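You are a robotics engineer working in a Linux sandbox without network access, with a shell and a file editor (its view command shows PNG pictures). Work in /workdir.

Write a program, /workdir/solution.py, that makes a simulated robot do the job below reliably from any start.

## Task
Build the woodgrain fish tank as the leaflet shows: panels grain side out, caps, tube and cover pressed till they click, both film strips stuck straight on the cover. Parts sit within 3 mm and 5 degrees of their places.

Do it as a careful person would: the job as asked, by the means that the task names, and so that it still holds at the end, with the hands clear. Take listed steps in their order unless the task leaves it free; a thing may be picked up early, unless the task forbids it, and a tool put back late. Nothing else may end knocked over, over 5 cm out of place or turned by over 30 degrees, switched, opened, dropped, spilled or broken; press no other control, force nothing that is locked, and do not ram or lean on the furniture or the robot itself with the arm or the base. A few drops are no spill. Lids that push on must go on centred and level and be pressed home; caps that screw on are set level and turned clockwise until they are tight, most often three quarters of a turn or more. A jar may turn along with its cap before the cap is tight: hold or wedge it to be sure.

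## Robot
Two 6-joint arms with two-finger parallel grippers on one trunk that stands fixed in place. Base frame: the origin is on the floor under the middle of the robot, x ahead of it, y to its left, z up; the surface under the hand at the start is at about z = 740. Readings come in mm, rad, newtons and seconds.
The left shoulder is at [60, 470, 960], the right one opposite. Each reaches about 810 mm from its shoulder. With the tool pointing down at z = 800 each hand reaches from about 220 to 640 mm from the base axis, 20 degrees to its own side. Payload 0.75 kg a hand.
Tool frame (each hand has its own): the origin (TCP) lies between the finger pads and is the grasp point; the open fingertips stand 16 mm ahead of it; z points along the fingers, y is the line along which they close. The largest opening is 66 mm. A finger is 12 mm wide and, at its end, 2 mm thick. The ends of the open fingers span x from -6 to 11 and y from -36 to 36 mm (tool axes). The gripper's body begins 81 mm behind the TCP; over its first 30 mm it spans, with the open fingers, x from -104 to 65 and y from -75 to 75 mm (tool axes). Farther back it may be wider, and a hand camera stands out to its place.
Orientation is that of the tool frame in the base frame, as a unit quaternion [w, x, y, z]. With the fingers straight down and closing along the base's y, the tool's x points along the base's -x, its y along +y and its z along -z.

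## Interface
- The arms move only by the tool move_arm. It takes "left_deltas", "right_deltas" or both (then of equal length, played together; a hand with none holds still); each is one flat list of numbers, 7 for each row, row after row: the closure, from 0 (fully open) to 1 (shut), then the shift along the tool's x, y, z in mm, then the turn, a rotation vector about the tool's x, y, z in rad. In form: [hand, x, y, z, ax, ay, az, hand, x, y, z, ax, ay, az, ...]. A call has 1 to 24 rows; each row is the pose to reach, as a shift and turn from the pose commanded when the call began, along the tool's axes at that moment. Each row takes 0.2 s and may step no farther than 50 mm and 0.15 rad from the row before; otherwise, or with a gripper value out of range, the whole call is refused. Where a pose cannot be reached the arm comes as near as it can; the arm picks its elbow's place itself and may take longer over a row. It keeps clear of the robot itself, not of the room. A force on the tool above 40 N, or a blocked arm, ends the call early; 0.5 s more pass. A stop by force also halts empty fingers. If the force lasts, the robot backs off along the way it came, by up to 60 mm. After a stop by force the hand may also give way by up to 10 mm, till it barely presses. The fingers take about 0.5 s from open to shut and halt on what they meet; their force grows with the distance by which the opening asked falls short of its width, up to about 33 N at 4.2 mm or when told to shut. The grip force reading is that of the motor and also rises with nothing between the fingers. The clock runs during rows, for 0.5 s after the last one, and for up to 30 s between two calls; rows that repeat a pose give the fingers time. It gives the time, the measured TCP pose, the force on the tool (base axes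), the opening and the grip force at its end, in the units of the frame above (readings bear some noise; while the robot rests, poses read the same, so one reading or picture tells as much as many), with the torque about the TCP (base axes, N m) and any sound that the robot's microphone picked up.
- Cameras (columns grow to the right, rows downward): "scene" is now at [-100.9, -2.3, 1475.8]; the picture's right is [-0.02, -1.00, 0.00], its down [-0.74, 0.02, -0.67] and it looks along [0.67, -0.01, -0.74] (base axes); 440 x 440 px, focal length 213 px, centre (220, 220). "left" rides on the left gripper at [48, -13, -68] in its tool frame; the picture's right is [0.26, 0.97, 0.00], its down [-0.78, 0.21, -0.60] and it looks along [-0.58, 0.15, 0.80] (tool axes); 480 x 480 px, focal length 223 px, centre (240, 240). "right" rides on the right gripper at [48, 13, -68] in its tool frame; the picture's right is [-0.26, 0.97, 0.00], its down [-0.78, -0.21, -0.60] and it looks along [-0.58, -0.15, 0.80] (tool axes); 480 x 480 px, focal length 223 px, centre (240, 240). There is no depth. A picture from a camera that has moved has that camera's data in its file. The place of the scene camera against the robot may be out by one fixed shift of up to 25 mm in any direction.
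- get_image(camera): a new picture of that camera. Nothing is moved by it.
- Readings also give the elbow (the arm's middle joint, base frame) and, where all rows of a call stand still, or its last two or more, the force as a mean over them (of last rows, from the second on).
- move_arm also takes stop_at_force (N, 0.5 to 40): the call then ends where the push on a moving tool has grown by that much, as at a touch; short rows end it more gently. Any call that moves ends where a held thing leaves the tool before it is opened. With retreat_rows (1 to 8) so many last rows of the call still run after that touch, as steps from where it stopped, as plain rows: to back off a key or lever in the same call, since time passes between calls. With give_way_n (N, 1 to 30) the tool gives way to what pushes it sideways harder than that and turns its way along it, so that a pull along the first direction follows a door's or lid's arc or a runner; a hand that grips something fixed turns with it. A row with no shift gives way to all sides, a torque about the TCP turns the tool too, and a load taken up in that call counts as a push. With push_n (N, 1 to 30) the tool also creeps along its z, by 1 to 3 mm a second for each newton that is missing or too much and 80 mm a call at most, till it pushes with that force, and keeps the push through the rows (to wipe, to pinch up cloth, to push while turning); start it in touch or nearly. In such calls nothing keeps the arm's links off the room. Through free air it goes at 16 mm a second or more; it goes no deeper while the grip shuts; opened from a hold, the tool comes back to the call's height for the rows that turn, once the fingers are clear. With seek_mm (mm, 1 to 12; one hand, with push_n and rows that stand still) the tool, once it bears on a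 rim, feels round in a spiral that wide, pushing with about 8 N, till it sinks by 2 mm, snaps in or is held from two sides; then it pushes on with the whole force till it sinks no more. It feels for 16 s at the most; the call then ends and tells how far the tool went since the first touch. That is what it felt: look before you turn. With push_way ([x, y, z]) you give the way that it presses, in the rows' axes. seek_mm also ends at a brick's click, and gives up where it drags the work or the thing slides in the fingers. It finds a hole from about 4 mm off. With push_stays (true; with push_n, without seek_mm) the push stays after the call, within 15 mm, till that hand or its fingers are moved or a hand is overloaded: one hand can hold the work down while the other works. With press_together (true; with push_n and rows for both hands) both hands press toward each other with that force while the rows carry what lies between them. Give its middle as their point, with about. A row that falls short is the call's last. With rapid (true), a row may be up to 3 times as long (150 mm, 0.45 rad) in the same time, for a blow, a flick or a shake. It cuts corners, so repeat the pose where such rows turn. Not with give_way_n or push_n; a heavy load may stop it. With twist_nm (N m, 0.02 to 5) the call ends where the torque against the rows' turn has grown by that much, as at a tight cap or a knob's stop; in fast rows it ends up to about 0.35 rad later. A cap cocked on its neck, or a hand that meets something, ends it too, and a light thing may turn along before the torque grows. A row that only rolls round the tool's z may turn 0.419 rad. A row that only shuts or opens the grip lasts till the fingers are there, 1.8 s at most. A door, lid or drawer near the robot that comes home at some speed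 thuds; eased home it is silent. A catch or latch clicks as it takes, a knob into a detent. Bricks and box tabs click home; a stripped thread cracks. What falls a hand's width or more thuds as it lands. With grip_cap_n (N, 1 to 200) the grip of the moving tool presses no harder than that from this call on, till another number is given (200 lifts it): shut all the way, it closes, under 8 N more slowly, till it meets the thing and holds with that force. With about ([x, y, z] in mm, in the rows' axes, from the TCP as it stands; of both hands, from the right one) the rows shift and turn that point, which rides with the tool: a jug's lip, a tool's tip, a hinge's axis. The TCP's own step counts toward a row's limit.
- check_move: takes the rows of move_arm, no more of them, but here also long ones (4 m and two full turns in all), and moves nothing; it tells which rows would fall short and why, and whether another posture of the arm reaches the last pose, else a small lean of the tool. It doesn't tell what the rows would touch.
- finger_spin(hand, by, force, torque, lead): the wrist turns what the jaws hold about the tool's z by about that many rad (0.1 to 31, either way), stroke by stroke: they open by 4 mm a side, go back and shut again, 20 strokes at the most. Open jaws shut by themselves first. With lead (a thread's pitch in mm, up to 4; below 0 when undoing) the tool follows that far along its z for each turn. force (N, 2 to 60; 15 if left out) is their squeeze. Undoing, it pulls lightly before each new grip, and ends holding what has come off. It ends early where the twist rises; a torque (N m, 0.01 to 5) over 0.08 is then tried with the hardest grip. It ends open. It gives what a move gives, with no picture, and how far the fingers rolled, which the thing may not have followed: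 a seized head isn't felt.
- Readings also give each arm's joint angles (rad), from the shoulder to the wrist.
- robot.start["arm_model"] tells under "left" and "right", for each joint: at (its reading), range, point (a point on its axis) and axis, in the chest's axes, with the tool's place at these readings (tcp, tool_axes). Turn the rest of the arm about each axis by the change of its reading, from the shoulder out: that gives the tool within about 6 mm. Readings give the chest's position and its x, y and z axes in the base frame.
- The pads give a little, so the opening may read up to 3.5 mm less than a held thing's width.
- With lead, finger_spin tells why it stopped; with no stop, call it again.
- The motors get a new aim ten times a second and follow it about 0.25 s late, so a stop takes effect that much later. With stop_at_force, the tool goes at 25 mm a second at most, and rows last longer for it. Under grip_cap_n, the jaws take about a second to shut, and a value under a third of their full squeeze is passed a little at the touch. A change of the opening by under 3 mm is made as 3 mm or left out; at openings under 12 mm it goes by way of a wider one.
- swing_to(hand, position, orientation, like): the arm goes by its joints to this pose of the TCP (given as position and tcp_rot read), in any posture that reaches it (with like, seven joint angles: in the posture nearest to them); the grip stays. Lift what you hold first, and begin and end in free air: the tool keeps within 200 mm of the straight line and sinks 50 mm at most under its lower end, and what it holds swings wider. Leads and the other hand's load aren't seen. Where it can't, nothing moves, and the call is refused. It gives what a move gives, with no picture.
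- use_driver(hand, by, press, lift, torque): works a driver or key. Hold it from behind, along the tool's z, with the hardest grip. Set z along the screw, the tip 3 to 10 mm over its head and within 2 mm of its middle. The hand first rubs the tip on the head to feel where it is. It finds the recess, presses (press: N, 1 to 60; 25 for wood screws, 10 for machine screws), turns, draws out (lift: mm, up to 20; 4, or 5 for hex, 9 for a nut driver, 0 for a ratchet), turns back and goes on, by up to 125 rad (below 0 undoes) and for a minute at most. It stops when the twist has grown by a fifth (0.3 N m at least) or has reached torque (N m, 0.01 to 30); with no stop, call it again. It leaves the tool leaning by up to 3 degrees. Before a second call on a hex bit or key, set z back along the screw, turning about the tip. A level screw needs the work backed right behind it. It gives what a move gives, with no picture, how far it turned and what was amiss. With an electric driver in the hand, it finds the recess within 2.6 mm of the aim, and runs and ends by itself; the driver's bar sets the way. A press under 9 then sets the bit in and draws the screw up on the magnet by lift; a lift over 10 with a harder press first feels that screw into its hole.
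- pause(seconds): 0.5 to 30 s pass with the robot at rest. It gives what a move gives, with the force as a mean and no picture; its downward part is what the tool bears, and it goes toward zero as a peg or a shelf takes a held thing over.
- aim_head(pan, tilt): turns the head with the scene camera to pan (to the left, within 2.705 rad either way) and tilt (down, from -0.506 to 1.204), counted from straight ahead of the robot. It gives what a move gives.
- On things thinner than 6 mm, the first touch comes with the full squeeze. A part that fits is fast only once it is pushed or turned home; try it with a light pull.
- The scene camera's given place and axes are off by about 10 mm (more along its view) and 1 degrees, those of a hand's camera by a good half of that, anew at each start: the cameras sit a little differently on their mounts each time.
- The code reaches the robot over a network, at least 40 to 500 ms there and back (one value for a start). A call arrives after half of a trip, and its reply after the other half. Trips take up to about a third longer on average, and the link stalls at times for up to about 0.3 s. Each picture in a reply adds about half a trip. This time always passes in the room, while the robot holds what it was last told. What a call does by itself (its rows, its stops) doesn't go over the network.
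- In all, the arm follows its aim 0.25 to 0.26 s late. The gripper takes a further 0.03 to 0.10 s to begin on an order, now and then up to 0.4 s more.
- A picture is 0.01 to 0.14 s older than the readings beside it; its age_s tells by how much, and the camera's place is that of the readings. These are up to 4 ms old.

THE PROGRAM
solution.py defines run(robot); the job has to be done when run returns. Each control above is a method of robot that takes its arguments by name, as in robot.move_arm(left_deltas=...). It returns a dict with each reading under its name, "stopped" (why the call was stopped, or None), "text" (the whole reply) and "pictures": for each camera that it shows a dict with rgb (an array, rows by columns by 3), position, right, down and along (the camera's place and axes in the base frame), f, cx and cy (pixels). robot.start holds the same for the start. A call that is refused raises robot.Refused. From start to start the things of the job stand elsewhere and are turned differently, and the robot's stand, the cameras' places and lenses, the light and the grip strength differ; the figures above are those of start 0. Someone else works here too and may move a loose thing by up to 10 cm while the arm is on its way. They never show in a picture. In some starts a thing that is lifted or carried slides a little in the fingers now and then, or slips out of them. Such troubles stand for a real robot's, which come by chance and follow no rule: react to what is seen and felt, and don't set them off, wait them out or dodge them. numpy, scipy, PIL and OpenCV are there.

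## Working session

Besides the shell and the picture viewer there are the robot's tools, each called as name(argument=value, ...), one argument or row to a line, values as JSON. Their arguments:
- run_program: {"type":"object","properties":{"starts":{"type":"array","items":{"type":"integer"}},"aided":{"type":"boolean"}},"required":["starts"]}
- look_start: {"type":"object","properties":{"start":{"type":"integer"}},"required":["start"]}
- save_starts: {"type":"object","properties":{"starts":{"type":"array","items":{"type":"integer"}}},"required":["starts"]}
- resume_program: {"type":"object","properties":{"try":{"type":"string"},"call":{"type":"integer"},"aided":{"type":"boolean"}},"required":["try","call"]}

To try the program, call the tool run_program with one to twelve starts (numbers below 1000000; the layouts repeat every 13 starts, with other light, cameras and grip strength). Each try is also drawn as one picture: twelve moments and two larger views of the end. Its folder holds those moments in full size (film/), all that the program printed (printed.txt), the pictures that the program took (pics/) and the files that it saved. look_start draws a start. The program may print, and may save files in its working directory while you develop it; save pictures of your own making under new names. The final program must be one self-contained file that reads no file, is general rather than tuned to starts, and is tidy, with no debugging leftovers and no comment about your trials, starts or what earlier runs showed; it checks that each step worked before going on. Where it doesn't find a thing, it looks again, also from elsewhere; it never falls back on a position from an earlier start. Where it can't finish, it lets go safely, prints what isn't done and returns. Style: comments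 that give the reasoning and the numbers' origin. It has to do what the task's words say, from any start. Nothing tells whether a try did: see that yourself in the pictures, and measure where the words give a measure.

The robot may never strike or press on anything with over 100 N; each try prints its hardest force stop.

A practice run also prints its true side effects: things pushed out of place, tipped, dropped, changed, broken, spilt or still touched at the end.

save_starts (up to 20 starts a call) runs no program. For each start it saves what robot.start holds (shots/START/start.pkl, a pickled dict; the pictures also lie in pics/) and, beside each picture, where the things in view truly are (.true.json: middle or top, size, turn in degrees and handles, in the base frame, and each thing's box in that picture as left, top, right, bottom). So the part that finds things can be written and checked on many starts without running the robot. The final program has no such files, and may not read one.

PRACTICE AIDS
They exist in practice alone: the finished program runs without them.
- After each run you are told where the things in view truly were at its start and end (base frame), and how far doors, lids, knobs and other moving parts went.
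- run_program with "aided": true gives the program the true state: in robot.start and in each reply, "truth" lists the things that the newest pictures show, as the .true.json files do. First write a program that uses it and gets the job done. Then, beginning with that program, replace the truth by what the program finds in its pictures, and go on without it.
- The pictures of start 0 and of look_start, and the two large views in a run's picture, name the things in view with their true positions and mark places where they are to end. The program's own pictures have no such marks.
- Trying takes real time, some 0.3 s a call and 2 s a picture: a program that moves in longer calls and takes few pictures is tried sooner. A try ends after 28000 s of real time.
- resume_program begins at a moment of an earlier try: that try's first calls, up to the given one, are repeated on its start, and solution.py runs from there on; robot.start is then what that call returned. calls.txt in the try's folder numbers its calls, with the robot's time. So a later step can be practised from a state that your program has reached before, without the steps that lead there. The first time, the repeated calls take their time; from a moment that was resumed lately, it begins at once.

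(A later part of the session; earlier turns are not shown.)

run_program(
  starts=[126,127,128,129,130,131,132,133,134,135,136,137],
)

```text
start 126: the program ran to its end; ended at 1195 s after 602 calls; force stops 0; side effects: none; picture: runs/039_start126/film.png
truly, at the start (base frame, mm): fish tank plinth middle [483.0, 58.0, 777.0], turned 87.0 degrees; long woodgrain panel middle [395.0, 324.0, 777.0], turned -90.0 degrees; long woodgrain panel middle [433.0, 324.0, 777.0], turned -90.0 degrees; short woodgrain panel middle [319.0, 324.0, 777.0], turned -90.0 degrees; short woodgrain panel middle [357.0, 324.0, 777.0], turned -90.0 degrees; small clear tank middle [538.0, 313.0, 809.0], turned -90.0 degrees; small tank hood middle [538.0, -257.0, 764.0], turned -90.0 degrees; small woodgrain film strip middle [309.0, 44.0, 772.0], turned -90.0 degrees; small woodgrain film strip middle [364.0, 44.0, 772.0], turned -90.0 degrees; corner cap middle [287.0, -153.0, 758.0], turned 79.0 degrees; corner cap middle [385.0, -129.0, 758.0], turned 89.0 degrees; corner cap middle [566.0, -88.0, 758.0], turned 179.0 degrees; corner cap middle [439.0, -131.0, 758.0], turned 167.0 degrees; lamp tube middle [333.0, -256.0, 768.0], turned -90.0 degrees; light cover middle [415.0, -256.0, 764.0], turned -90.0 degrees; wooden tube rest middle [333.0, -256.0, 761.0], turned -90.0 degrees
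truly, at the end (base frame, mm): fish tank plinth middle [483.0, 37.0, 777.0], turned 89.0 degrees; long woodgrain panel middle [416.0, 38.0, 777.0], turned -91.0 degrees; short woodgrain panel middle [481.0, -70.0, 777.0], turned -1.0 degrees; short woodgrain panel middle [485.0, 144.0, 777.0], turned 179.0 degrees; small clear tank middle [484.0, 36.0, 817.0], turned -91.0 degrees; small tank hood middle [485.0, 35.0, 887.0], turned -91.0 degrees; small woodgrain film strip middle [526.0, 35.0, 912.0], turned -91.0 degrees; small woodgrain film strip middle [498.0, 35.0, 901.0], turned -91.0 degrees; corner cap middle [417.0, 145.0, 807.0], turned -137.0 degrees; light cover middle [515.0, 34.0, 896.0], turned -91.0 degrees; wooden panel stand middle [378.0, 324.0, 758.0], turned -90.0 degrees; wooden tube rest middle [334.0, -256.0, 761.0], turned -91.0 degrees; folded teal t-shirt middle [479.0, -719.0, 769.0], turned -89.0 degrees; folded teal t-shirt middle [496.0, -714.0, 749.0], turned -91.0 degrees
The fish tank is built.

start 127: the program ran to its end; ended at 1232 s after 578 calls; force stops 0; side effects: none; picture: runs/039_start127/film.png
truly, at the start (base frame, mm): fish tank plinth middle [500.0, 50.0, 777.0], turned -90.0 degrees; long woodgrain panel middle [394.0, 330.0, 777.0], turned -90.0 degrees; long woodgrain panel middle [432.0, 330.0, 777.0], turned -90.0 degrees; short woodgrain panel middle [318.0, 330.0, 777.0], turned -90.0 degrees; short woodgrain panel middle [356.0, 330.0, 777.0], turned -90.0 degrees; small clear tank middle [537.0, 320.0, 809.0], turned -90.0 degrees; small tank hood middle [590.0, -252.0, 764.0], turned -5.0 degrees; small woodgrain film strip middle [310.0, 50.0, 772.0], turned -90.0 degrees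; small woodgrain film strip middle [365.0, 50.0, 772.0], turned -90.0 degrees; corner cap middle [286.0, -157.0, 758.0], turned 114.0 degrees; corner cap middle [426.0, -113.0, 758.0], turned -43.0 degrees; corner cap middle [525.0, -123.0, 758.0], turned 102.0 degrees; corner cap middle [471.0, -126.0, 758.0], turned 11.0 degrees; lamp tube middle [335.0, -250.0, 768.0], turned -90.0 degrees; light cover middle [417.0, -250.0, 764.0], turned -90.0 degrees; waxed film block middle [338.0, 50.0, 761.0], turned -90.0 degrees
truly, at the end (base frame, mm): fish tank plinth middle [480.0, 42.0, 777.0], turned -88.0 degrees; long woodgrain panel middle [413.0, 40.0, 777.0], turned -88.0 degrees; short woodgrain panel middle [476.0, 148.0, 777.0], turned -178.0 degrees; short woodgrain panel middle [483.0, -65.0, 777.0], turned 2.0 degrees; small clear tank middle [481.0, 42.0, 817.0], turned -88.0 degrees; small tank hood middle [480.0, 41.0, 887.0], turned -88.0 degrees; small woodgrain film strip middle [520.0, 42.0, 912.0], turned -87.0 degrees; small woodgrain film strip middle [492.0, 40.0, 899.0], turned -87.0 degrees; corner cap middle [408.0, 146.0, 807.0], turned -43.0 degrees; light cover middle [510.0, 42.0, 896.0], turned -87.0 degrees; wooden panel stand middle [376.0, 330.0, 758.0], turned -90.0 degrees; wooden tube rest middle [335.0, -250.0, 761.0], turned -90.0 degrees; folded teal t-shirt middle [479.0, -719.0, 769.0], turned -89.0 degrees; folded teal t-shirt middle [496.0, -714.0, 749.0], turned -91.0 degrees
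The fish tank is built.

start 128: the program ran to its end; ended at 1288 s after 603 calls; force stops 0; side effects: none; picture: runs/039_start128/film.png
truly, at the start (base frame, mm): fish tank plinth middle [500.0, 50.0, 777.0], turned -90.0 degrees; long woodgrain panel middle [394.0, 330.0, 777.0], turned -90.0 degrees; long woodgrain panel middle [432.0, 330.0, 777.0], turned -90.0 degrees; short woodgrain panel middle [318.0, 330.0, 777.0], turned -90.0 degrees; short woodgrain panel middle [356.0, 330.0, 777.0], turned -90.0 degrees; small clear tank middle [537.0, 320.0, 809.0], turned -90.0 degrees; small tank hood middle [641.0, -266.0, 763.0], turned 5.0 degrees; small woodgrain film strip middle [310.0, 50.0, 772.0], turned -90.0 degrees; small woodgrain film strip middle [365.0, 50.0, 772.0], turned -90.0 degrees; corner cap middle [356.0, -74.0, 758.0], turned -114.0 degrees; corner cap middle [513.0, -93.0, 758.0], turned -157.0 degrees; corner cap middle [422.0, -114.0, 758.0], turned -76.0 degrees; corner cap middle [596.0, -125.0, 758.0], turned 163.0 degrees; lamp tube middle [335.0, -250.0, 768.0], turned -90.0 degrees; light cover middle [451.0, -264.0, 764.0], turned 101.0 degrees; waxed film block middle [337.0, 50.0, 761.0], turned -90.0 degrees
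truly, at the end (base frame, mm): fish tank plinth middle [478.0, 34.0, 777.0], turned -91.0 degrees; long woodgrain panel middle [545.0, 33.0, 777.0], turned 89.0 degrees; long woodgrain panel middle [411.0, 35.0, 777.0], turned -91.0 degrees; short woodgrain panel middle [476.0, -72.0, 777.0], turned -1.0 degrees; short woodgrain panel middle [479.0, 141.0, 777.0], turned 179.0 degrees; small clear tank middle [479.0, 35.0, 817.0], turned -91.0 degrees; small tank hood middle [480.0, 34.0, 887.0], turned -91.0 degrees; small woodgrain film strip middle [521.0, 33.0, 912.0], turned -91.0 degrees; small woodgrain film strip middle [491.0, 35.0, 899.0], turned -90.0 degrees; corner cap middle [412.0, 143.0, 807.0], turned 155.0 degrees; light cover middle [510.0, 33.0, 896.0], turned -91.0 degrees; wooden panel stand middle [373.0, 331.0, 758.0], turned -90.0 degrees; wooden tube rest middle [336.0, -250.0, 761.0], turned -90.0 degrees; folded teal t-shirt middle [479.0, -719.0, 769.0], turned -89.0 degrees; folded teal t-shirt middle [496.0, -714.0, 749.0], turned -91.0 degrees
The fish tank is built.

start 129: the program ran to its end; ended at 1372 s after 609 calls; force stops 0; side effects: none; picture: runs/039_start129/film.png
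truly, at the start (base frame, mm): fish tank plinth middle [550.0, 0.0, 777.0], turned -90.0 degrees; long woodgrain panel middle [444.0, 280.0, 777.0], turned -90.0 degrees; long woodgrain panel middle [482.0, 280.0, 777.0], turned -90.0 degrees; short woodgrain panel middle [368.0, 280.0, 777.0], turned -90.0 degrees; short woodgrain panel middle [406.0, 280.0, 777.0], turned -90.0 degrees; small clear tank middle [587.0, 270.0, 809.0], turned -90.0 degrees; small tank hood middle [669.0, -363.0, 764.0], turned -58.0 degrees; small woodgrain film strip middle [360.0, 0.0, 772.0], turned -90.0 degrees; small woodgrain film strip middle [415.0, 0.0, 772.0], turned -90.0 degrees; corner cap middle [329.0, -261.0, 758.0], turned 141.0 degrees; corner cap middle [397.0, -194.0, 758.0], turned -180.0 degrees; corner cap middle [393.0, -143.0, 758.0], turned -158.0 degrees; corner cap middle [631.0, -152.0, 758.0], turned -153.0 degrees; lamp tube middle [385.0, -300.0, 768.0], turned -90.0 degrees; light cover middle [467.0, -300.0, 764.0], turned -90.0 degrees; waxed film block middle [388.0, 0.0, 761.0], turned -90.0 degrees
truly, at the end (base frame, mm): fish tank plinth middle [529.0, -15.0, 777.0], turned -91.0 degrees; long woodgrain panel middle [462.0, -14.0, 777.0], turned -91.0 degrees; short woodgrain panel middle [528.0, -121.0, 777.0], turned -1.0 degrees; short woodgrain panel middle [531.0, 92.0, 777.0], turned 179.0 degrees; small clear tank middle [530.0, -15.0, 817.0], turned -91.0 degrees; small tank hood middle [531.0, -16.0, 887.0], turned -91.0 degrees; small woodgrain film strip middle [572.0, -17.0, 912.0], turned -91.0 degrees; small woodgrain film strip middle [542.0, -15.0, 899.0], turned -91.0 degrees; corner cap middle [460.0, -121.0, 807.0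], turned -124.0 degrees; light cover middle [561.0, -16.0, 896.0], turned -91.0 degrees; wooden tube rest middle [385.0, -300.0, 761.0], turned -90.0 degrees; wooden panel stand middle [424.0, 280.0, 758.0], turned -90.0 degrees
The fish tank is built.

start 130: the program ran to its end; ended at 1162 s after 597 calls; force stops 0; side effects: none; picture: runs/039_start130/film.png
truly, at the start (base frame, mm): fish tank plinth middle [509.0, 30.0, 777.0], turned -90.0 degrees; long woodgrain panel middle [394.0, 280.0, 777.0], turned -90.0 degrees; long woodgrain panel middle [432.0, 280.0, 777.0], turned -90.0 degrees; short woodgrain panel middle [318.0, 280.0, 777.0], turned -90.0 degrees; short woodgrain panel middle [356.0, 280.0, 777.0], turned -90.0 degrees; small clear tank middle [537.0, 270.0, 809.0], turned -90.0 degrees; small tank hood middle [530.0, -344.0, 764.0], turned 92.0 degrees; small woodgrain film strip middle [310.0, 0.0, 772.0], turned -90.0 degrees; small woodgrain film strip middle [365.0, 0.0, 772.0], turned -90.0 degrees; corner cap middle [318.0, 111.0, 758.0], turned -24.0 degrees; corner cap middle [344.0, -188.0, 758.0], turned -176.0 degrees; corner cap middle [697.0, -268.0, 749.0], turned 96.0 degrees; corner cap middle [374.0, -146.0, 758.0], turned 137.0 degrees; lamp tube middle [335.0, -300.0, 768.0], turned -90.0 degrees; light cover middle [401.0, -342.0, 764.0], turned 88.0 degrees; waxed film block middle [338.0, 0.0, 761.0], turned -90.0 degrees
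truly, at the end (base frame, mm): fish tank plinth middle [472.0, -13.0, 777.0], turned -90.0 degrees; long woodgrain panel middle [539.0, -14.0, 777.0], turned 90.0 degrees; long woodgrain panel middle [405.0, -13.0, 777.0], turned -90.0 degrees; short woodgrain panel middle [473.0, 93.0, 777.0], turned 179.0 degrees; short woodgrain panel middle [472.0, -120.0, 777.0], turned 0.0 degrees; small clear tank middle [473.0, -14.0, 817.0], turned -90.0 degrees; small tank hood middle [474.0, -15.0, 887.0], turned -90.0 degrees; small woodgrain film strip middle [515.0, -17.0, 911.0], turned -90.0 degrees; small woodgrain film strip middle [486.0, -16.0, 900.0], turned -90.0 degrees; corner cap middle [404.0, -120.0, 807.0], turned -158.0 degrees; light cover middle [504.0, -15.0, 896.0], turned -90.0 degrees; wooden tube rest middle [335.0, -300.0, 761.0], turned -90.0 degrees; wooden panel stand middle [374.0, 280.0, 758.0], turned -90.0 degrees
The fish tank is built.

start 131: the program ran to its end; ended at 1294 s after 628 calls; force stops 0; side effects: none; picture: runs/039_start131/film.png
truly, at the start (base frame, mm): fish tank plinth middle [548.0, 47.0, 777.0], turned -89.0 degrees; long woodgrain panel middle [439.0, 326.0, 777.0], turned -89.0 degrees; long woodgrain panel middle [477.0, 326.0, 777.0], turned -89.0 degrees; short woodgrain panel middle [363.0, 325.0, 777.0], turned -89.0 degrees; short woodgrain panel middle [401.0, 326.0, 777.0], turned -89.0 degrees; small clear tank middle [582.0, 318.0, 809.0], turned -89.0 degrees; small tank hood middle [630.0, -256.0, 764.0], turned -10.0 degrees; small woodgrain film strip middle [358.0, 45.0, 772.0], turned -89.0 degrees; small woodgrain film strip middle [413.0, 46.0, 772.0], turned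 -89.0 degrees; corner cap middle [366.0, -59.0, 758.0], turned -95.0 degrees; corner cap middle [420.0, -128.0, 758.0], turned 9.0 degrees; corner cap middle [455.0, -133.0, 758.0], turned -104.0 degrees; corner cap middle [580.0, -110.0, 758.0], turned 71.0 degrees; lamp tube middle [386.0, -254.0, 768.0], turned -89.0 degrees; light cover middle [468.0, -334.0, 764.0], turned -88.0 degrees; waxed film block middle [385.0, 46.0, 761.0], turned -89.0 degrees
truly, at the end (base frame, mm): fish tank plinth middle [519.0, 20.0, 777.0], turned -88.0 degrees; long woodgrain panel middle [452.0, 17.0, 777.0], turned -88.0 degrees; short woodgrain panel middle [523.0, -87.0, 777.0], turned 2.0 degrees; short woodgrain panel middle [514.0, 127.0, 777.0], turned -178.0 degrees; small clear tank middle [520.0, 19.0, 817.0], turned -88.0 degrees; small tank hood middle [521.0, 19.0, 887.0], turned -88.0 degrees; small woodgrain film strip middle [562.0, 20.0, 912.0], turned -87.0 degrees; small woodgrain film strip middle [534.0, 20.0, 900.0], turned -87.0 degrees; corner cap middle [447.0, 124.0, 807.0], turned -43.0 degrees; corner cap middle [456.0, -90.0, 807.0], turned 104.0 degrees; light cover middle [551.0, 20.0, 896.0], turned -87.0 degrees; wooden panel stand middle [418.0, 326.0, 758.0], turned -89.0 degrees; wooden tube rest middle [386.0, -254.0, 761.0], turned -89.0 degrees; folded teal t-shirt middle [529.0, -719.0, 769.0], turned -89.0 degrees
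The fish tank is built.

start 132: the program ran to its end; ended at 1142 s after 568 calls; force stops 0; side effects: none; picture: runs/039_start132/film.png
truly, at the start (base frame, mm): fish tank plinth middle [500.0, 50.0, 777.0], turned -90.0 degrees; long woodgrain panel middle [394.0, 330.0, 777.0], turned -90.0 degrees; long woodgrain panel middle [432.0, 330.0, 777.0], turned -90.0 degrees; short woodgrain panel middle [318.0, 330.0, 777.0], turned -90.0 degrees; short woodgrain panel middle [356.0, 330.0, 777.0], turned -90.0 degrees; small clear tank middle [537.0, 320.0, 809.0], turned -90.0 degrees; small tank hood middle [540.0, -250.0, 764.0], turned -90.0 degrees; small woodgrain film strip middle [310.0, 50.0, 772.0], turned -90.0 degrees; small woodgrain film strip middle [365.0, 50.0, 772.0], turned -90.0 degrees; corner cap middle [366.0, 191.0, 758.0], turned 52.0 degrees; corner cap middle [359.0, -83.0, 758.0], turned 98.0 degrees; corner cap middle [415.0, -102.0, 758.0], turned -90.0 degrees; corner cap middle [364.0, -127.0, 758.0], turned 159.0 degrees; lamp tube middle [335.0, -250.0, 768.0], turned -90.0 degrees; light cover middle [417.0, -250.0, 764.0], turned -90.0 degrees; waxed film block middle [338.0, 50.0, 761.0], turned -90.0 degrees
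truly, at the end (base frame, mm): fish tank plinth middle [474.0, 37.0, 777.0], turned -91.0 degrees; long woodgrain panel middle [407.0, 38.0, 777.0], turned -91.0 degrees; short woodgrain panel middle [474.0, -69.0, 777.0], turned 0.0 degrees; short woodgrain panel middle [475.0, 144.0, 777.0], turned 180.0 degrees; small clear tank middle [475.0, 38.0, 817.0], turned -91.0 degrees; small tank hood middle [475.0, 37.0, 887.0], turned -91.0 degrees; small woodgrain film strip middle [516.0, 37.0, 911.0], turned -91.0 degrees; small woodgrain film strip middle [488.0, 36.0, 901.0], turned -91.0 degrees; corner cap middle [407.0, 145.0, 807.0], turned -173.0 degrees; light cover middle [505.0, 36.0, 896.0], turned -91.0 degrees; wooden panel stand middle [376.0, 330.0, 758.0], turned -90.0 degrees; wooden tube rest middle [336.0, -250.0, 761.0], turned -90.0 degrees; folded teal t-shirt middle [479.0, -719.0, 769.0], turned -89.0 degrees; folded teal t-shirt middle [496.0, -714.0, 749.0], turned -91.0 degrees
The fish tank is built.

start 133: the program ran to its end; ended at 1348 s after 609 calls; force stops 0; side effects: none; picture: runs/039_start133/film.png
truly, at the start (base frame, mm): fish tank plinth middle [546.0, 25.0, 777.0], turned -81.0 degrees; long woodgrain panel middle [444.0, 280.0, 777.0], turned -90.0 degrees; long woodgrain panel middle [482.0, 280.0, 777.0], turned -90.0 degrees; short woodgrain panel middle [368.0, 280.0, 777.0], turned -90.0 degrees; short woodgrain panel middle [406.0, 280.0, 777.0], turned -90.0 degrees; small clear tank middle [587.0, 270.0, 809.0], turned -90.0 degrees; small tank hood middle [676.0, -338.0, 763.0], turned -94.0 degrees; small woodgrain film strip middle [360.0, 0.0, 772.0], turned -90.0 degrees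; small woodgrain film strip middle [415.0, 0.0, 772.0], turned -90.0 degrees; corner cap middle [384.0, 86.0, 758.0], turned -150.0 degrees; corner cap middle [561.0, -138.0, 758.0], turned 163.0 degrees; corner cap middle [519.0, -217.0, 758.0], turned 96.0 degrees; corner cap middle [592.0, -173.0, 758.0], turned 12.0 degrees; lamp tube middle [385.0, -300.0, 768.0], turned -90.0 degrees; light cover middle [467.0, -300.0, 764.0], turned -90.0 degrees; waxed film block middle [388.0, 0.0, 761.0], turned -90.0 degrees
truly, at the end (base frame, mm): fish tank plinth middle [522.0, -11.0, 777.0], turned -94.0 degrees; long woodgrain panel middle [455.0, -6.0, 777.0], turned -94.0 degrees; short woodgrain panel middle [515.0, -117.0, 777.0], turned -4.0 degrees; small clear tank middle [522.0, -11.0, 817.0], turned -94.0 degrees; small tank hood middle [522.0, -12.0, 887.0], turned -94.0 degrees; small woodgrain film strip middle [562.0, -14.0, 912.0], turned -94.0 degrees; small woodgrain film strip middle [535.0, -13.0, 901.0], turned -94.0 degrees; corner cap middle [462.0, 101.0, 807.0], turned 163.0 degrees; corner cap middle [447.0, -114.0, 807.0], turned 79.0 degrees; light cover middle [552.0, -14.0, 896.0], turned -94.0 degrees; wooden tube rest middle [387.0, -300.0, 761.0], turned -90.0 degrees; wooden panel stand middle [423.0, 280.0, 758.0], turned -90.0 degrees
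The fish tank is built.

start 134: the program ran to its end; ended at 1082 s after 548 calls; force stops 0; side effects: none; picture: runs/039_start134/film.png
truly, at the start (base frame, mm): fish tank plinth middle [534.0, 95.0, 777.0], turned -90.0 degrees; long woodgrain panel middle [394.0, 380.0, 777.0], turned -90.0 degrees; long woodgrain panel middle [432.0, 380.0, 777.0], turned -90.0 degrees; short woodgrain panel middle [318.0, 380.0, 777.0], turned -90.0 degrees; short woodgrain panel middle [356.0, 380.0, 777.0], turned -90.0 degrees; small clear tank middle [537.0, 370.0, 809.0], turned -90.0 degrees; small tank hood middle [589.0, -282.0, 764.0], turned -117.0 degrees; small woodgrain film strip middle [310.0, 100.0, 772.0], turned -90.0 degrees; small woodgrain film strip middle [365.0, 100.0, 772.0], turned -90.0 degrees; corner cap middle [336.0, 9.0, 758.0], turned -164.0 degrees; corner cap middle [550.0, -68.0, 758.0], turned 78.0 degrees; corner cap middle [587.0, -45.0, 758.0], turned -172.0 degrees; corner cap middle [433.0, -65.0, 758.0], turned -135.0 degrees; lamp tube middle [335.0, -200.0, 768.0], turned -90.0 degrees; light cover middle [417.0, -200.0, 764.0], turned -90.0 degrees; wooden tube rest middle [335.0, -200.0, 761.0], turned -90.0 degrees
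truly, at the end (base frame, mm): fish tank plinth middle [474.0, 78.0, 777.0], turned -89.0 degrees; long woodgrain panel middle [540.0, 80.0, 777.0], turned 91.0 degrees; long woodgrain panel middle [408.0, 76.0, 777.0], turned -89.0 degrees; short woodgrain panel middle [473.0, 185.0, 777.0], turned -179.0 degrees; small clear tank middle [475.0, 79.0, 817.0], turned -89.0 degrees; small tank hood middle [476.0, 78.0, 887.0], turned -89.0 degrees; small woodgrain film strip middle [518.0, 79.0, 912.0], turned -89.0 degrees; small woodgrain film strip middle [489.0, 80.0, 900.0], turned -89.0 degrees; corner cap middle [405.0, 184.0, 807.0], turned 80.0 degrees; light cover middle [506.0, 78.0, 896.0], turned -89.0 degrees; wooden panel stand middle [377.0, 380.0, 758.0], turned -90.0 degrees; wooden tube rest middle [334.0, -200.0, 761.0], turned -90.0 degrees; folded teal t-shirt middle [479.0, -669.0, 769.0], turned -89.0 degrees; folded teal t-shirt middle [496.0, -664.0, 749.0], turned -91.0 degrees
The fish tank is built.

start 135: the program ran to its end; ended at 1512 s after 600 calls; force stops 0; side effects: none; picture: runs/039_start135/film.png
truly, at the start (base frame, mm): fish tank plinth middle [483.0, 122.0, 777.0], turned -84.0 degrees; long woodgrain panel middle [394.0, 380.0, 777.0], turned -90.0 degrees; long woodgrain panel middle [432.0, 380.0, 777.0], turned -90.0 degrees; short woodgrain panel middle [318.0, 380.0, 777.0], turned -90.0 degrees; short woodgrain panel middle [356.0, 380.0, 777.0], turned -90.0 degrees; small clear tank middle [537.0, 370.0, 809.0], turned -90.0 degrees; small tank hood middle [599.0, -252.0, 764.0], turned 179.0 degrees; small woodgrain film strip middle [310.0, 100.0, 772.0], turned -90.0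 degrees; small woodgrain film strip middle [365.0, 100.0, 772.0], turned -90.0 degrees; corner cap middle [323.0, -89.0, 758.0], turned 101.0 degrees; corner cap middle [588.0, -48.0, 758.0], turned 33.0 degrees; corner cap middle [605.0, -101.0, 758.0], turned -17.0 degrees; corner cap middle [633.0, -131.0, 748.0], turned -104.0 degrees; lamp tube middle [335.0, -200.0, 768.0], turned -90.0 degrees; light cover middle [417.0, -200.0, 764.0], turned -90.0 degrees; wooden tube rest middle [335.0, -200.0, 761.0], turned -90.0 degrees
truly, at the end (base frame, mm): fish tank plinth middle [475.0, 92.0, 777.0], turned -91.0 degrees; long woodgrain panel middle [407.0, 94.0, 777.0], turned -91.0 degrees; short woodgrain panel middle [477.0, 198.0, 777.0], turned 179.0 degrees; small clear tank middle [475.0, 92.0, 817.0], turned -91.0 degrees; small tank hood middle [476.0, 91.0, 887.0], turned -91.0 degrees; small woodgrain film strip middle [517.0, 90.0, 912.0], turned -91.0 degrees; small woodgrain film strip middle [489.0, 90.0, 901.0], turned -91.0 degrees; corner cap middle [410.0, 201.0, 807.0], turned 15.0 degrees; light cover middle [506.0, 90.0, 896.0], turned -91.0 degrees; wooden panel stand middle [376.0, 380.0, 758.0], turned -90.0 degrees; wooden tube rest middle [334.0, -200.0, 761.0], turned -90.0 degrees; folded teal t-shirt middle [479.0, -669.0, 769.0], turned -89.0 degrees; folded teal t-shirt middle [496.0, -664.0, 749.0], turned -91.0 degrees
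The fish tank is built.

start 136: the program ran to its end; ended at 1282 s after 609 calls; force stops 0; side effects: none; picture: runs/039_start136/film.png
truly, at the start (base frame, mm): fish tank plinth middle [545.0, 19.0, 777.0], turned -85.0 degrees; long woodgrain panel middle [444.0, 280.0, 777.0], turned -90.0 degrees; long woodgrain panel middle [482.0, 280.0, 777.0], turned -90.0 degrees; short woodgrain panel middle [368.0, 280.0, 777.0], turned -90.0 degrees; short woodgrain panel middle [406.0, 280.0, 777.0], turned -90.0 degrees; small clear tank middle [587.0, 270.0, 809.0], turned -90.0 degrees; small tank hood middle [627.0, -358.0, 764.0], turned 102.0 degrees; small woodgrain film strip middle [360.0, 0.0, 772.0], turned -90.0 degrees; small woodgrain film strip middle [415.0, 0.0, 772.0], turned -90.0 degrees; corner cap middle [327.0, -169.0, 758.0], turned -146.0 degrees; corner cap middle [559.0, -188.0, 758.0], turned -172.0 degrees; corner cap middle [492.0, -154.0, 758.0], turned 127.0 degrees; corner cap middle [618.0, -175.0, 758.0], turned -91.0 degrees; lamp tube middle [385.0, -300.0, 768.0], turned -90.0 degrees; light cover middle [467.0, -300.0, 764.0], turned -90.0 degrees; waxed film block middle [388.0, 0.0, 761.0], turned -90.0 degrees
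truly, at the end (base frame, mm): fish tank plinth middle [520.0, -24.0, 777.0], turned -94.0 degrees; long woodgrain panel middle [453.0, -19.0, 777.0], turned -94.0 degrees; short woodgrain panel middle [512.0, -131.0, 777.0], turned -4.0 degrees; short woodgrain panel middle [528.0, 82.0, 777.0], turned 176.0 degrees; small clear tank middle [521.0, -24.0, 817.0], turned -94.0 degrees; small tank hood middle [521.0, -25.0, 887.0], turned -94.0 degrees; small woodgrain film strip middle [562.0, -28.0, 912.0], turned -94.0 degrees; small woodgrain film strip middle [532.0, -25.0, 899.0], turned -94.0 degrees; corner cap middle [460.0, 88.0, 807.0], turned 154.0 degrees; corner cap middle [445.0, -127.0, 807.0], turned -127.0 degrees; light cover middle [551.0, -27.0, 896.0], turned -94.0 degrees; wooden tube rest middle [386.0, -300.0, 761.0], turned -90.0 degrees; wooden panel stand middle [425.0, 281.0, 758.0], turned -90.0 degrees
The fish tank is built.

start 137: the program ran to its end; ended at 1254 s after 628 calls; force stops 0; side effects: none; picture: runs/039_start137/film.png
truly, at the start (base frame, mm): fish tank plinth middle [531.0, 50.0, 777.0], turned -94.0 degrees; long woodgrain panel middle [394.0, 330.0, 777.0], turned -90.0 degrees; long woodgrain panel middle [432.0, 330.0, 777.0], turned -90.0 degrees; short woodgrain panel middle [318.0, 330.0, 777.0], turned -90.0 degrees; short woodgrain panel middle [356.0, 330.0, 777.0], turned -90.0 degrees; small clear tank middle [537.0, 320.0, 809.0], turned -90.0 degrees; small tank hood middle [572.0, -307.0, 764.0], turned -83.0 degrees; small woodgrain film strip middle [310.0, 50.0, 772.0], turned -90.0 degrees; small woodgrain film strip middle [365.0, 50.0, 772.0], turned -90.0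 degrees; corner cap middle [276.0, -162.0, 758.0], turned -51.0 degrees; corner cap middle [478.0, -156.0, 758.0], turned 42.0 degrees; corner cap middle [544.0, -163.0, 758.0], turned 115.0 degrees; corner cap middle [501.0, -98.0, 758.0], turned -176.0 degrees; lamp tube middle [335.0, -250.0, 768.0], turned -90.0 degrees; light cover middle [417.0, -250.0, 764.0], turned -90.0 degrees; waxed film block middle [338.0, 50.0, 761.0], turned -90.0 degrees
truly, at the end (base frame, mm): fish tank plinth middle [475.0, 38.0, 777.0], turned -90.0 degrees; long woodgrain panel middle [541.0, 39.0, 777.0], turned 90.0 degrees; long woodgrain panel middle [408.0, 37.0, 777.0], turned -90.0 degrees; short woodgrain panel middle [476.0, -69.0, 777.0], turned 1.0 degrees; short woodgrain panel middle [474.0, 145.0, 777.0], turned -180.0 degrees; small clear tank middle [474.0, 38.0, 817.0], turned -90.0 degrees; small tank hood middle [474.0, 37.0, 887.0], turned -90.0 degrees; small woodgrain film strip middle [514.0, 36.0, 912.0], turned -89.0 degrees; small woodgrain film strip middle [487.0, 37.0, 901.0], turned -89.0 degrees; corner cap middle [406.0, 145.0, 807.0], turned 82.0 degrees; light cover middle [504.0, 37.0, 896.0], turned -90.0 degrees; wooden panel stand middle [377.0, 330.0, 758.0], turned -90.0 degrees; wooden tube rest middle [335.0, -250.0, 761.0], turned -90.0 degrees; folded teal t-shirt middle [479.0, -719.0, 769.0], turned -89.0 degrees; folded teal t-shirt middle [496.0, -714.0, 749.0], turned -91.0 degrees
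The fish tank is built.
```

View /workdir/runs/039_start128/film.png

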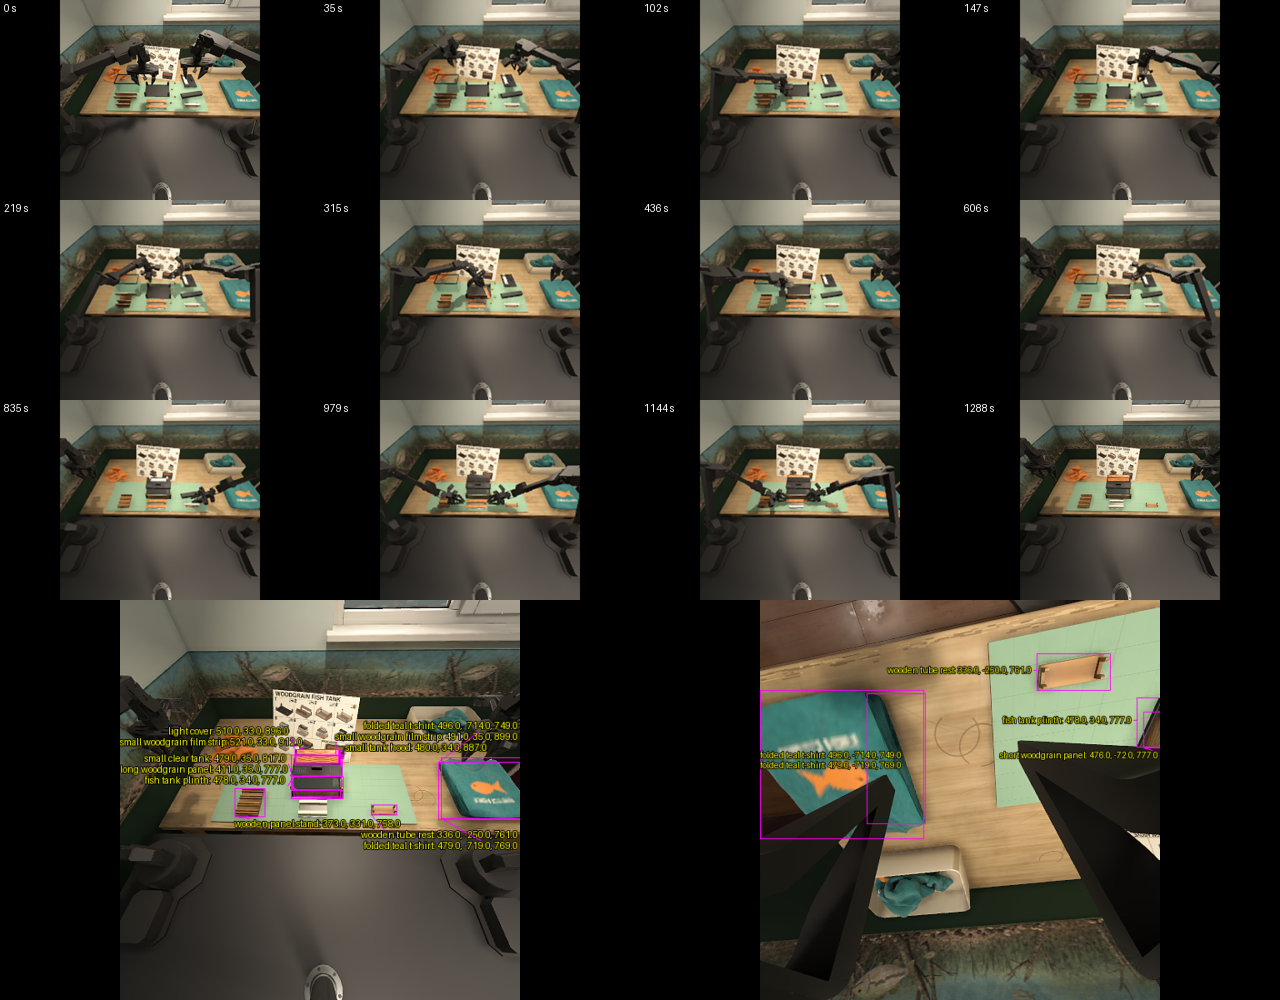

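```bash
cd /workdir && ls runs/039_start128 runs/039_start128/film | head -40 && cat dev/fs.py && python dev/fs.py 037; python dev/fs.py 038; cp solution.py bak/final_039.py
```

```text
runs/039_start128:
calls.txt
film
film.png
pics
printed.txt
solution.py

runs/039_start128/film:
00_0s.png
01_35s.png
02_102s.png
03_147s.png
04_219s.png
05_315s.png
06_436s.png
07_606s.png
08_835s.png
09_979s.png
10_1144s.png
11_1288s.png
# fs.py prefix...: final true offsets of the strips on the cover (across, along, up, yaw) and what the program saw
exec(open('/workdir/dev/replay.py').read())
import glob,re
for f in [f for a in sys.argv[1:] for f in sorted(glob.glob(f'/workdir/runs/{a}*'))]:
    run=os.path.basename(f)
    if not os.path.exists(f+'/log.pkl'): continue
    D=load(run); T=[l['rep']['truth'] for l in D['log'] if l['name']=='get_image' and l['rep'].get('truth')]
    tr=next((t for t in T[::-1] if any('cover' in x['name'] for x in t) and any('strip' in x['name'] and x['centre'][2]>880 for x in t)),None)
    if not tr: continue
    c=next(x for x in tr if 'cover' in x['name']); R=turn(2,(c['yaw']+90)*DEG)[:3,:3]; out=[]
    for s in sorted([x for x in tr if 'strip' in x['name'] and x['centre'][2]>880],key=lambda x:-x['centre'][2]):
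        d=R.T@np.subtract(s['centre'],c['centre'])+[0,0,15]; P=FILM_PLACES['top' if d[0]>-3 else 'slope'] if 'FILM_PLACES' in globals() else (shift(11,0,30.5) if d[0]>-3 else shift(-17,0,19)@turn(1,-np.pi/4)@shift(z=.5))
        out.append(f"{apply(inv(P),d)} {(s['yaw']-c['yaw']+45)%90-45:.0f}")
    L=open(f+'/dbg.txt').read().split('\n'); seen=[re.sub(r' +',' ',a.split('[')[2]).split()[:2] for a,b in zip(L,L[1:]+['']) if 'see_strip' in a]
    S=[l for l in L if 'see_strip' in l or '=====' in l]; seen=[a.split('[')[2].split()[:2] for a,b in zip(S,S[1:]) if 'see_strip' in a and '=====' in b and 'press_film' not in b]
    print(run,*out,'seen',*[','.join(s) for s in seen])
037_start105 [ 0.   0.8 -0.5] 1 [-0.  -0.7 -0.5] 0 seen -0.5,-0.2 -0.6,-1.8
037_start106 [ 1.  -1.2  0.5] 0 [-0.  -0.7 -0.5] 0 seen 0.1,-1.1 -0.4,-0.5
037_start107 [-1.1  1.7 -0.5] 0 [-0.  -0.2 -0.5] 0 seen -0.7,1.5 0.7,-1.1
037_start108 [ 0.   1.  -0.5] 0 [0.7 5.  0.2] 0 seen -0.8,0.5 0.6,4.8
037_start109 [-0.   0.2  0.5] 1 [-0.7  1.7  0.2] 0 seen -0.2,1. -1.6,1.7
037_start110 [ 0.1 -1.4  0.5] 0 [ 0.7 -0.9  0.2] 0 seen -0.1,-1.5 -0.1,-0.5
037_start111 [0.  1.  0.5] 0 [2.1 0.  0.2] 0 seen 0.3,0.5 1.2,-1.
037_start113 [-0.  -0.4  0.5] 0 [ 0.   1.6 -0.5] 0 seen 0.1,-2.4 0.1,-0.2
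037_start115 [-0.  -1.2  0.5] 0 [-0.7  0.3  0.2] 0 seen -0.,-0.5 -0.5,0.9
037_start116 [-1.   1.2  0.5] 1 [0.7 0.7 0.2] 0 seen -1.4,0.1 0.5,0.1
037_start117 [0.  0.8 0.5] 0 [-0.7  0.3  0.2] 0 seen 0.3,0.6 0.7,-0.2
038_start118 [-0.  -0.8  0.5] 0 [ 0.1  2.2 -0.6] -1 seen -0.2,-1. -0.6,0.9
038_start120 [ 0.1 -1.2  0.5] 0 [ 0.7 -0.2  0.2] 0 seen -0.7,-0.7 0.8,0.6
```

```bash
cd /workdir && cat src/75_film.py
```

```text
# ----------------------------------------------------------------------------
# The film strips. They are limp, so each hand pinches one overhanging end by
# its faces and the two carry a strip between them.
# ----------------------------------------------------------------------------

BEND = 34.0  # degrees: the flattest that a hand can point with its palm clear of the board
BITE = 9.0  # how much of an end the pads take

# The strips' places on the cover: the middles of its flat top and of its slope.
FILM_PLACES = {"top": shift(11, 0, 30.5), "slope": shift(-17, 0, 19) @ turn(1, -np.pi / 4) @ shift(z=0.5)}

# Stages of a hand: its opening, and how far its lower finger is outward and upward of where it holds the end.
ABOVE, BESIDE, UNDER = (22, 22, 30), (22, 22, -17), (22, -0.5, -20)
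# Fingers shut on the flat strip would drive it lengthwise, so the lower one first raises the end to their
# slant. So would a hand that moved while the other was still open; the last 6 mm are shut with the TCP at rest.
SHUTTING, SHUT = ((22, 0, -2), (14, 0, -1), (6, 1.7, -1.5)), (0, 0, 1)
# The hands come together as they rise, so that the strip peels off from both ends instead of being stretched.
PEELING = ((0, -4, 12), (0, -9, 24), (0, -12, 40), (0, -6, 55))
# Carried, it sags by 12 mm. Much higher over the cover, the left wrist would come to its limit.
CARRYING, AWAY = (0, -2, 28), (6, 25, 17)


def end_pose(side, slant, way_round, opening, out, up):
    """The tool's pose against the strip. It may come at a slant, and with its camera on either side."""
    end = turn(2, np.pi * (side == "right")) @ shift(0, FOLD + out, up) @ turn(0, BEND * DEG)
    return (end @ shift(0, TAB - BITE / 2, opening / 2) @ turn(2, slant * DEG) @ turn(0, np.pi / 2)
            @ turn(2, way_round * DEG) @ shift(*BITE / 2 * EZ - TIP_CORNERS.mean(0)))


class Ends:
    """Both hands at the ends of one strip."""

    def __init__(self, rig, strip, place):
        self.rig, cover, room = rig, strip.world.cover, Room(standing(strip.world, strip))
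        over = cover.pose @ FILM_PLACES["top"]
        self.route = [strip.pose, shift(z=over[2, 3] - strip.pose[2, 3]) @ strip.pose, over]
        stages = [(strip.pose, stage) for stage in (ABOVE, BESIDE, UNDER, SHUTTING[0])]
        stages += [(frame, CARRYING) for frame in self.route]
        stages += [(cover.pose @ place, stage) for stage in (CARRYING, (AWAY[0], 0, 0), AWAY)]

        def cost(arm, way):
            angles = [arm.solve(frame @ end_pose(arm.side, *way, *stage)) for frame, stage in stages]
            strain = arm.strain(np.array(angles)).max()
            # Between the plinth, the board and the rack, the hands may have to do with less room than elsewhere.
            for room.care in (1, 0.6, 0.25) if np.isfinite(strain) else ():
                if all(room.admits_arm(arm, q, stage[0]) for q, (_, stage) in zip(angles, stages)):
                    return strain / 2 + abs(way[0]) / 20 + way[1] / 360 + 5 * (1 - room.care) ** 2
            return np.inf

        self.offset = np.eye(4)  # how far from the planned spots the fingers shut
        self.strip, self.holding, self.laid, self.trim = strip, set(), False, np.zeros(6)
        best = {arm: min((cost(arm, way), way) for way in itertools.product(range(-30, 31, 10), (0, 180))) for arm in rig.arms}
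        self.effort, self.ways = max(best.values())[0], {arm: way for arm, (_, way) in best.items()}
        require(np.isfinite(self.effort), "no room for a hand at the film strip's end")

    def pose(self, arm, stage):
        return end_pose(arm.side, *self.ways[arm], *stage)

    def move(self, frames, stages, speed, free=True):
        """Takes the hands, in step, through these stages at these poses of the strip."""
        paths = {}
        for arm in self.rig.arms:
            arm.opening = stages[-1][0]
            paths[arm] = arm.line(*(frame @ self.pose(arm, stage) for frame in frames for stage in stages), steps=8)
            require(np.isfinite(arm.strain(np.array(paths[arm]))).all(), "out of reach")
        require(self.rig.follow(paths, speed, free), "stopped on the way")

    def settle(self, frame, stage):
        """Moves to a stage in free air, and again while the readings show a hand to be over 2 mm off."""
        for _ in range(3):
            self.move([frame], [stage], 40)
            if all(np.linalg.norm(apply(arm.tool.pose, TIP) - apply(frame @ self.pose(arm, stage), TIP)) < 2 for arm in self.rig.arms):
                break

    def halves(self):
        """Where the strip would be by each hand, if that holds it as planned."""
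        return [arm.tool.pose @ inv(self.pose(arm, (0, 0, 0))) for arm in self.rig.arms]

    def between(self):
        """The pose of the strip when it is taut between the hands."""
        halves = self.halves()
        left, right = apply(halves[0], FOLD * EY), apply(halves[1], -FOLD * EY)
        along = unit(left - right)
        across = unit(np.cross(along, sum(halves)[:3, 2]))
        pose = shift(*(left + right) / 2)
        pose[:3, :3] = np.column_stack([across, along, np.cross(across, along)])
        return pose

    def lower(self, frame, heights):
        """Brings the strip down taut, as slack would stick as a hump. Each hand aims 1.8 mm farther out
        than it is, for a pull of about 2 N. That also bends the arms aside, which each step trims out."""
        for height in heights:
            left, right = self.halves()
            out = (left - right)[:3, 3] @ frame[:3, 1] / 2 + 1.8
            require(out < 4.5, "the film strip has slipped out")  # held at both ends, it stops the hands sooner
            self.move([frame @ twist(self.trim)], [(0, out, height)], 20, free=False)
            if height > 0:
                self.trim -= 0.6 * untwist(inv(frame @ shift(z=height)) @ self.between())


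def touches(strip, arm, room):
    """Poses in which the shut fingertips touch the arm's half of the strip, every 22 mm."""
    spots = apply(strip.pose, np.outer(np.arange(0.5, 4) * TAB * SIDE[arm.side], EY) + 0.5 * EZ)

    def poses_with(attitude):
        corners = apply(attitude, np.vstack([TIP_CORNERS + side * EY for side in (-2, 2)]))
        depths = -corners @ strip.pose[:3, 2]
        return np.array([shift(*spot - corners[depths > depths.max() - 1].mean(0)) @ attitude for spot in spots])

    def strain(poses):
        return arm.strain(arm.solve(shift(z=25) @ poses)).max()

    # Straight down, the hands don't reach so high; they lean toward their shoulders.
    axis = unit(np.cross(EZ, shoulder(arm.side) - spots[0]))
    attitudes = [twist([0, 0, 0, *lean * DEG * axis]) @ pose for lean in (25, 40) for pose in turned(turn(1, np.pi), 0, 360, 45)]
    for poses in sorted(map(poses_with, attitudes), key=strain):
        if all(room.admits_arm(arm, q, 0) for z in (25, 3) for q in arm.solve(shift(z=z) @ poses)):
            return poses
    raise Trouble("no way to press the film strip down")


class Finisher(Builder):
    ends = None  # the hands' hold on the strip in work

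    def efforts_ahead(self):
        yield from super().efforts_ahead()
        yield from (Ends(self.rig, strip, place).effort for strip, place in zip(self.bench.strips, FILM_PLACES.values()))

    def peel(self, strip, ends):
        arms = self.rig.arms
        self.rig.grip({arm: ABOVE[0] for arm in arms})
        for arm in arms:
            self.travel(arm, arm.solve(strip.pose @ ends.pose(arm, ABOVE)))
        for stage in (BESIDE, UNDER):
            for arm in arms:
                self.look(arm.camera)
            require(strip.found, "the film strip has been moved")
            ends.settle(strip.pose, stage)
        strip.found, ends.holding = False, set(arms)
        for stage in SHUTTING[:-1]:
            ends.move([strip.pose], [stage], 25)
        ends.settle(strip.pose, SHUTTING[-1])
        self.rig.grip({arm: 0.0 for arm in arms})
        ends.offset = flattened(inv(strip.pose) @ ends.between())
        for stage in PEELING:
            ends.move([strip.pose], [stage], 25, free=False)
        for other in self.bench.strips:
            other.doubt([0 if other.seated else 3] * 2 + [0] * 4)
        # A tug tells whether both hands have it, while it can still be put back.
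        ends.move([strip.pose], [(0, -1, 55)], 25, free=False)
        ends.lower(strip.pose, [55] * 4)
        ends.move([strip.pose], PEELING[-1:], 25, free=False)
        ends.trim[:] = 0

    def see_strip(self, strip, pose, bend, sigmas):
        """Fits the strip from about that pose in both hands' cameras. Gives the share of its edges that they show."""
        cover = self.bench.cover
        strip.pieces, strip.found, strip.seated = strip_shape(bend), True, True
        strip.put(cover, inv(cover.pose) @ pose, sigmas)
        return tally(self.look(arm.camera).supports[strip] for arm in self.rig.arms)[0]

    def lay(self, strip, ends, place):
        """Till it is pressed, a strip comes off again; so one that lies askew is laid anew."""
        bench, rig, aim = self.bench, self.rig, place @ ends.offset
        cover, steepness = bench.cover, place[2, 0]
        ends.move(ends.route[1:], [CARRYING], 90)
        for last in (False, False, False, True):
            ends.move([cover.pose @ aim], [CARRYING], 50)
            ends.lower(cover.pose @ aim, (14, 10))
            self.see_strip(strip, ends.between(), BEND, [3, 0, 2, 0.5, 3, 1.5])
            # Held at a slant, it keeps about half of its sag to the side.
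            sag = np.clip((inv(place) @ strip.local)[0, 3], -4, 4)
            ends.lower(cover.pose @ aim @ shift(steepness * (0.4 - 0.75 * sag)), (7, 4.5, 2.5, -1))
            # Only against the black cover does it show well: the table has its colour.
            share = self.see_strip(strip, cover.pose @ place, BEND, [3, 0, 0.3, 0.1, 0.3, 1.5])
            miss = flattened(inv(place) @ strip.local)
            if last or (share > 0.4 and abs(miss[0, 3]) < min(2.2, 3.5 - FOLD * abs(yaw_of(miss)))):
                break
            ends.move([cover.pose @ aim], PEELING[:2], 20, free=False)
            strip.found = False
            for part in (bench.plinth, bench.tank, bench.hood):
                part.unsettle(2)  # the glue drags them along
            for arm in rig.arms:
                self.look(arm.camera)
            if share > 0.4:
                aim = aim @ twist(-untwist(miss) / 2)  # about half of a miss is chance
        require(share > 0.3, "the film strip has slipped out")
        rig.command({arm: [arm.pushing(arm.tool.pose, np.zeros(3))] * 2 for arm in rig.arms})
        strip.pieces, ends.laid = strip_shape(0), True

    def release(self, ends, arm):
        """Opens a little and draws the lower finger out from under the strip's end."""
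        self.rig.grip({arm: AWAY[0]})
        away = arm.tool.pose @ inv(ends.pose(arm, (0, 0, 0))) @ ends.pose(arm, AWAY)
        self.rig.follow({arm: arm.line(away)}, 20, free=False)
        ends.holding.remove(arm)

    def take_back(self, ends):
        """Carries the strip back to where it lay. How it lies there, a search has to tell."""
        strip, board, home = ends.strip, self.bench.board, ends.route[0]
        strip.pieces, strip.found, strip.seated = strip_shape(DROOP), False, False
        strip.put(board, inv(board.pose) @ home, np.zeros(6))
        reached = np.argmin([np.linalg.norm((frame @ shift(z=CARRYING[2]) - ends.between())[:3, 3]) for frame in ends.route])
        with contextlib.suppress(Trouble):
            ends.move(ends.route[reached::-1], [CARRYING], 60, free=False)
            ends.move([home], [*PEELING[1::-1], SHUT], 25, free=False)

    def recover(self):
        """Hands that are left pinching a strip first let go of it, or they would tear it away."""
        ends = self.ends
        if ends and ends.holding:
            if not ends.laid:
                self.take_back(ends)
            for arm in list(ends.holding):
                self.release(ends, arm)
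        super().recover()

    def dab(self, strip, arm):
        """Presses the arm's half of the strip down with the shut fingertips, from the middle outward.

        On the slope the push leans only half as far as the face does, so that the tank doesn't tip."""
        way, poses = -unit(strip.pose[:3, 2] + EZ), touches(strip, arm, self.room(arm))
        self.rig.grip({arm: 0.0})
        self.travel(arm, arm.solve(shift(z=25) @ poses[0]))
        for last, pose in zip([poses[0], *poses], poses):
            self.rig.follow({arm: arm.line(shift(*-7 * way) @ last, shift(*-7 * way) @ pose, pose)}, 35, free=False)
            self.rig.command({arm: [arm.pushing(pose, force * way) for force in (3, 6, 6, 6)]})
        self.withdraw(arm, [-25 * way])

    def lay_film(self, place):
        """Takes the next step toward a strip laid at that place on the cover. Tells whether it is."""
        bench = self.bench
        self.take_stock(bench.plinth, *bench.strips)
        for arm in self.rig.arms:
            self.make_way_for(arm)
        strip = next((strip for strip in bench.strips if strip.found and not strip.seated), None)
        require(strip and bench.cover.found, "a part isn't in sight")
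        try:
            self.ends = Ends(self.rig, strip, place)
        except Trouble:
            self.shift_plinth(self.best_station(lambda: [Ends(self.rig, strip, place).effort]))
            return False
        self.peel(strip, self.ends)
        self.lay(strip, self.ends, place)
        return True

    def press_film(self, place):
        """The glue clings to a finger that is drawn out, and would drag the strip along. So one hand
        holds on while the other lets go and presses its half down."""
        ends, strip, arms = self.ends, self.ends.strip, self.rig.arms
        for arm in arms:
            if arm in ends.holding:
                self.release(ends, arm)
            if not ends.holding:
                self.make_way_for(arm)
            self.dab(strip, arm)
        self.rig.grip({arm: OPEN for arm in arms})
        self.bench.plinth.unsettle(1)
        share = self.see_strip(strip, self.bench.cover.pose @ place, 0, [2, 2, 0.2, 0.1, 0.3, 1])
        require(share > 0.4, "the film strip doesn't lie flat")
        return True
```

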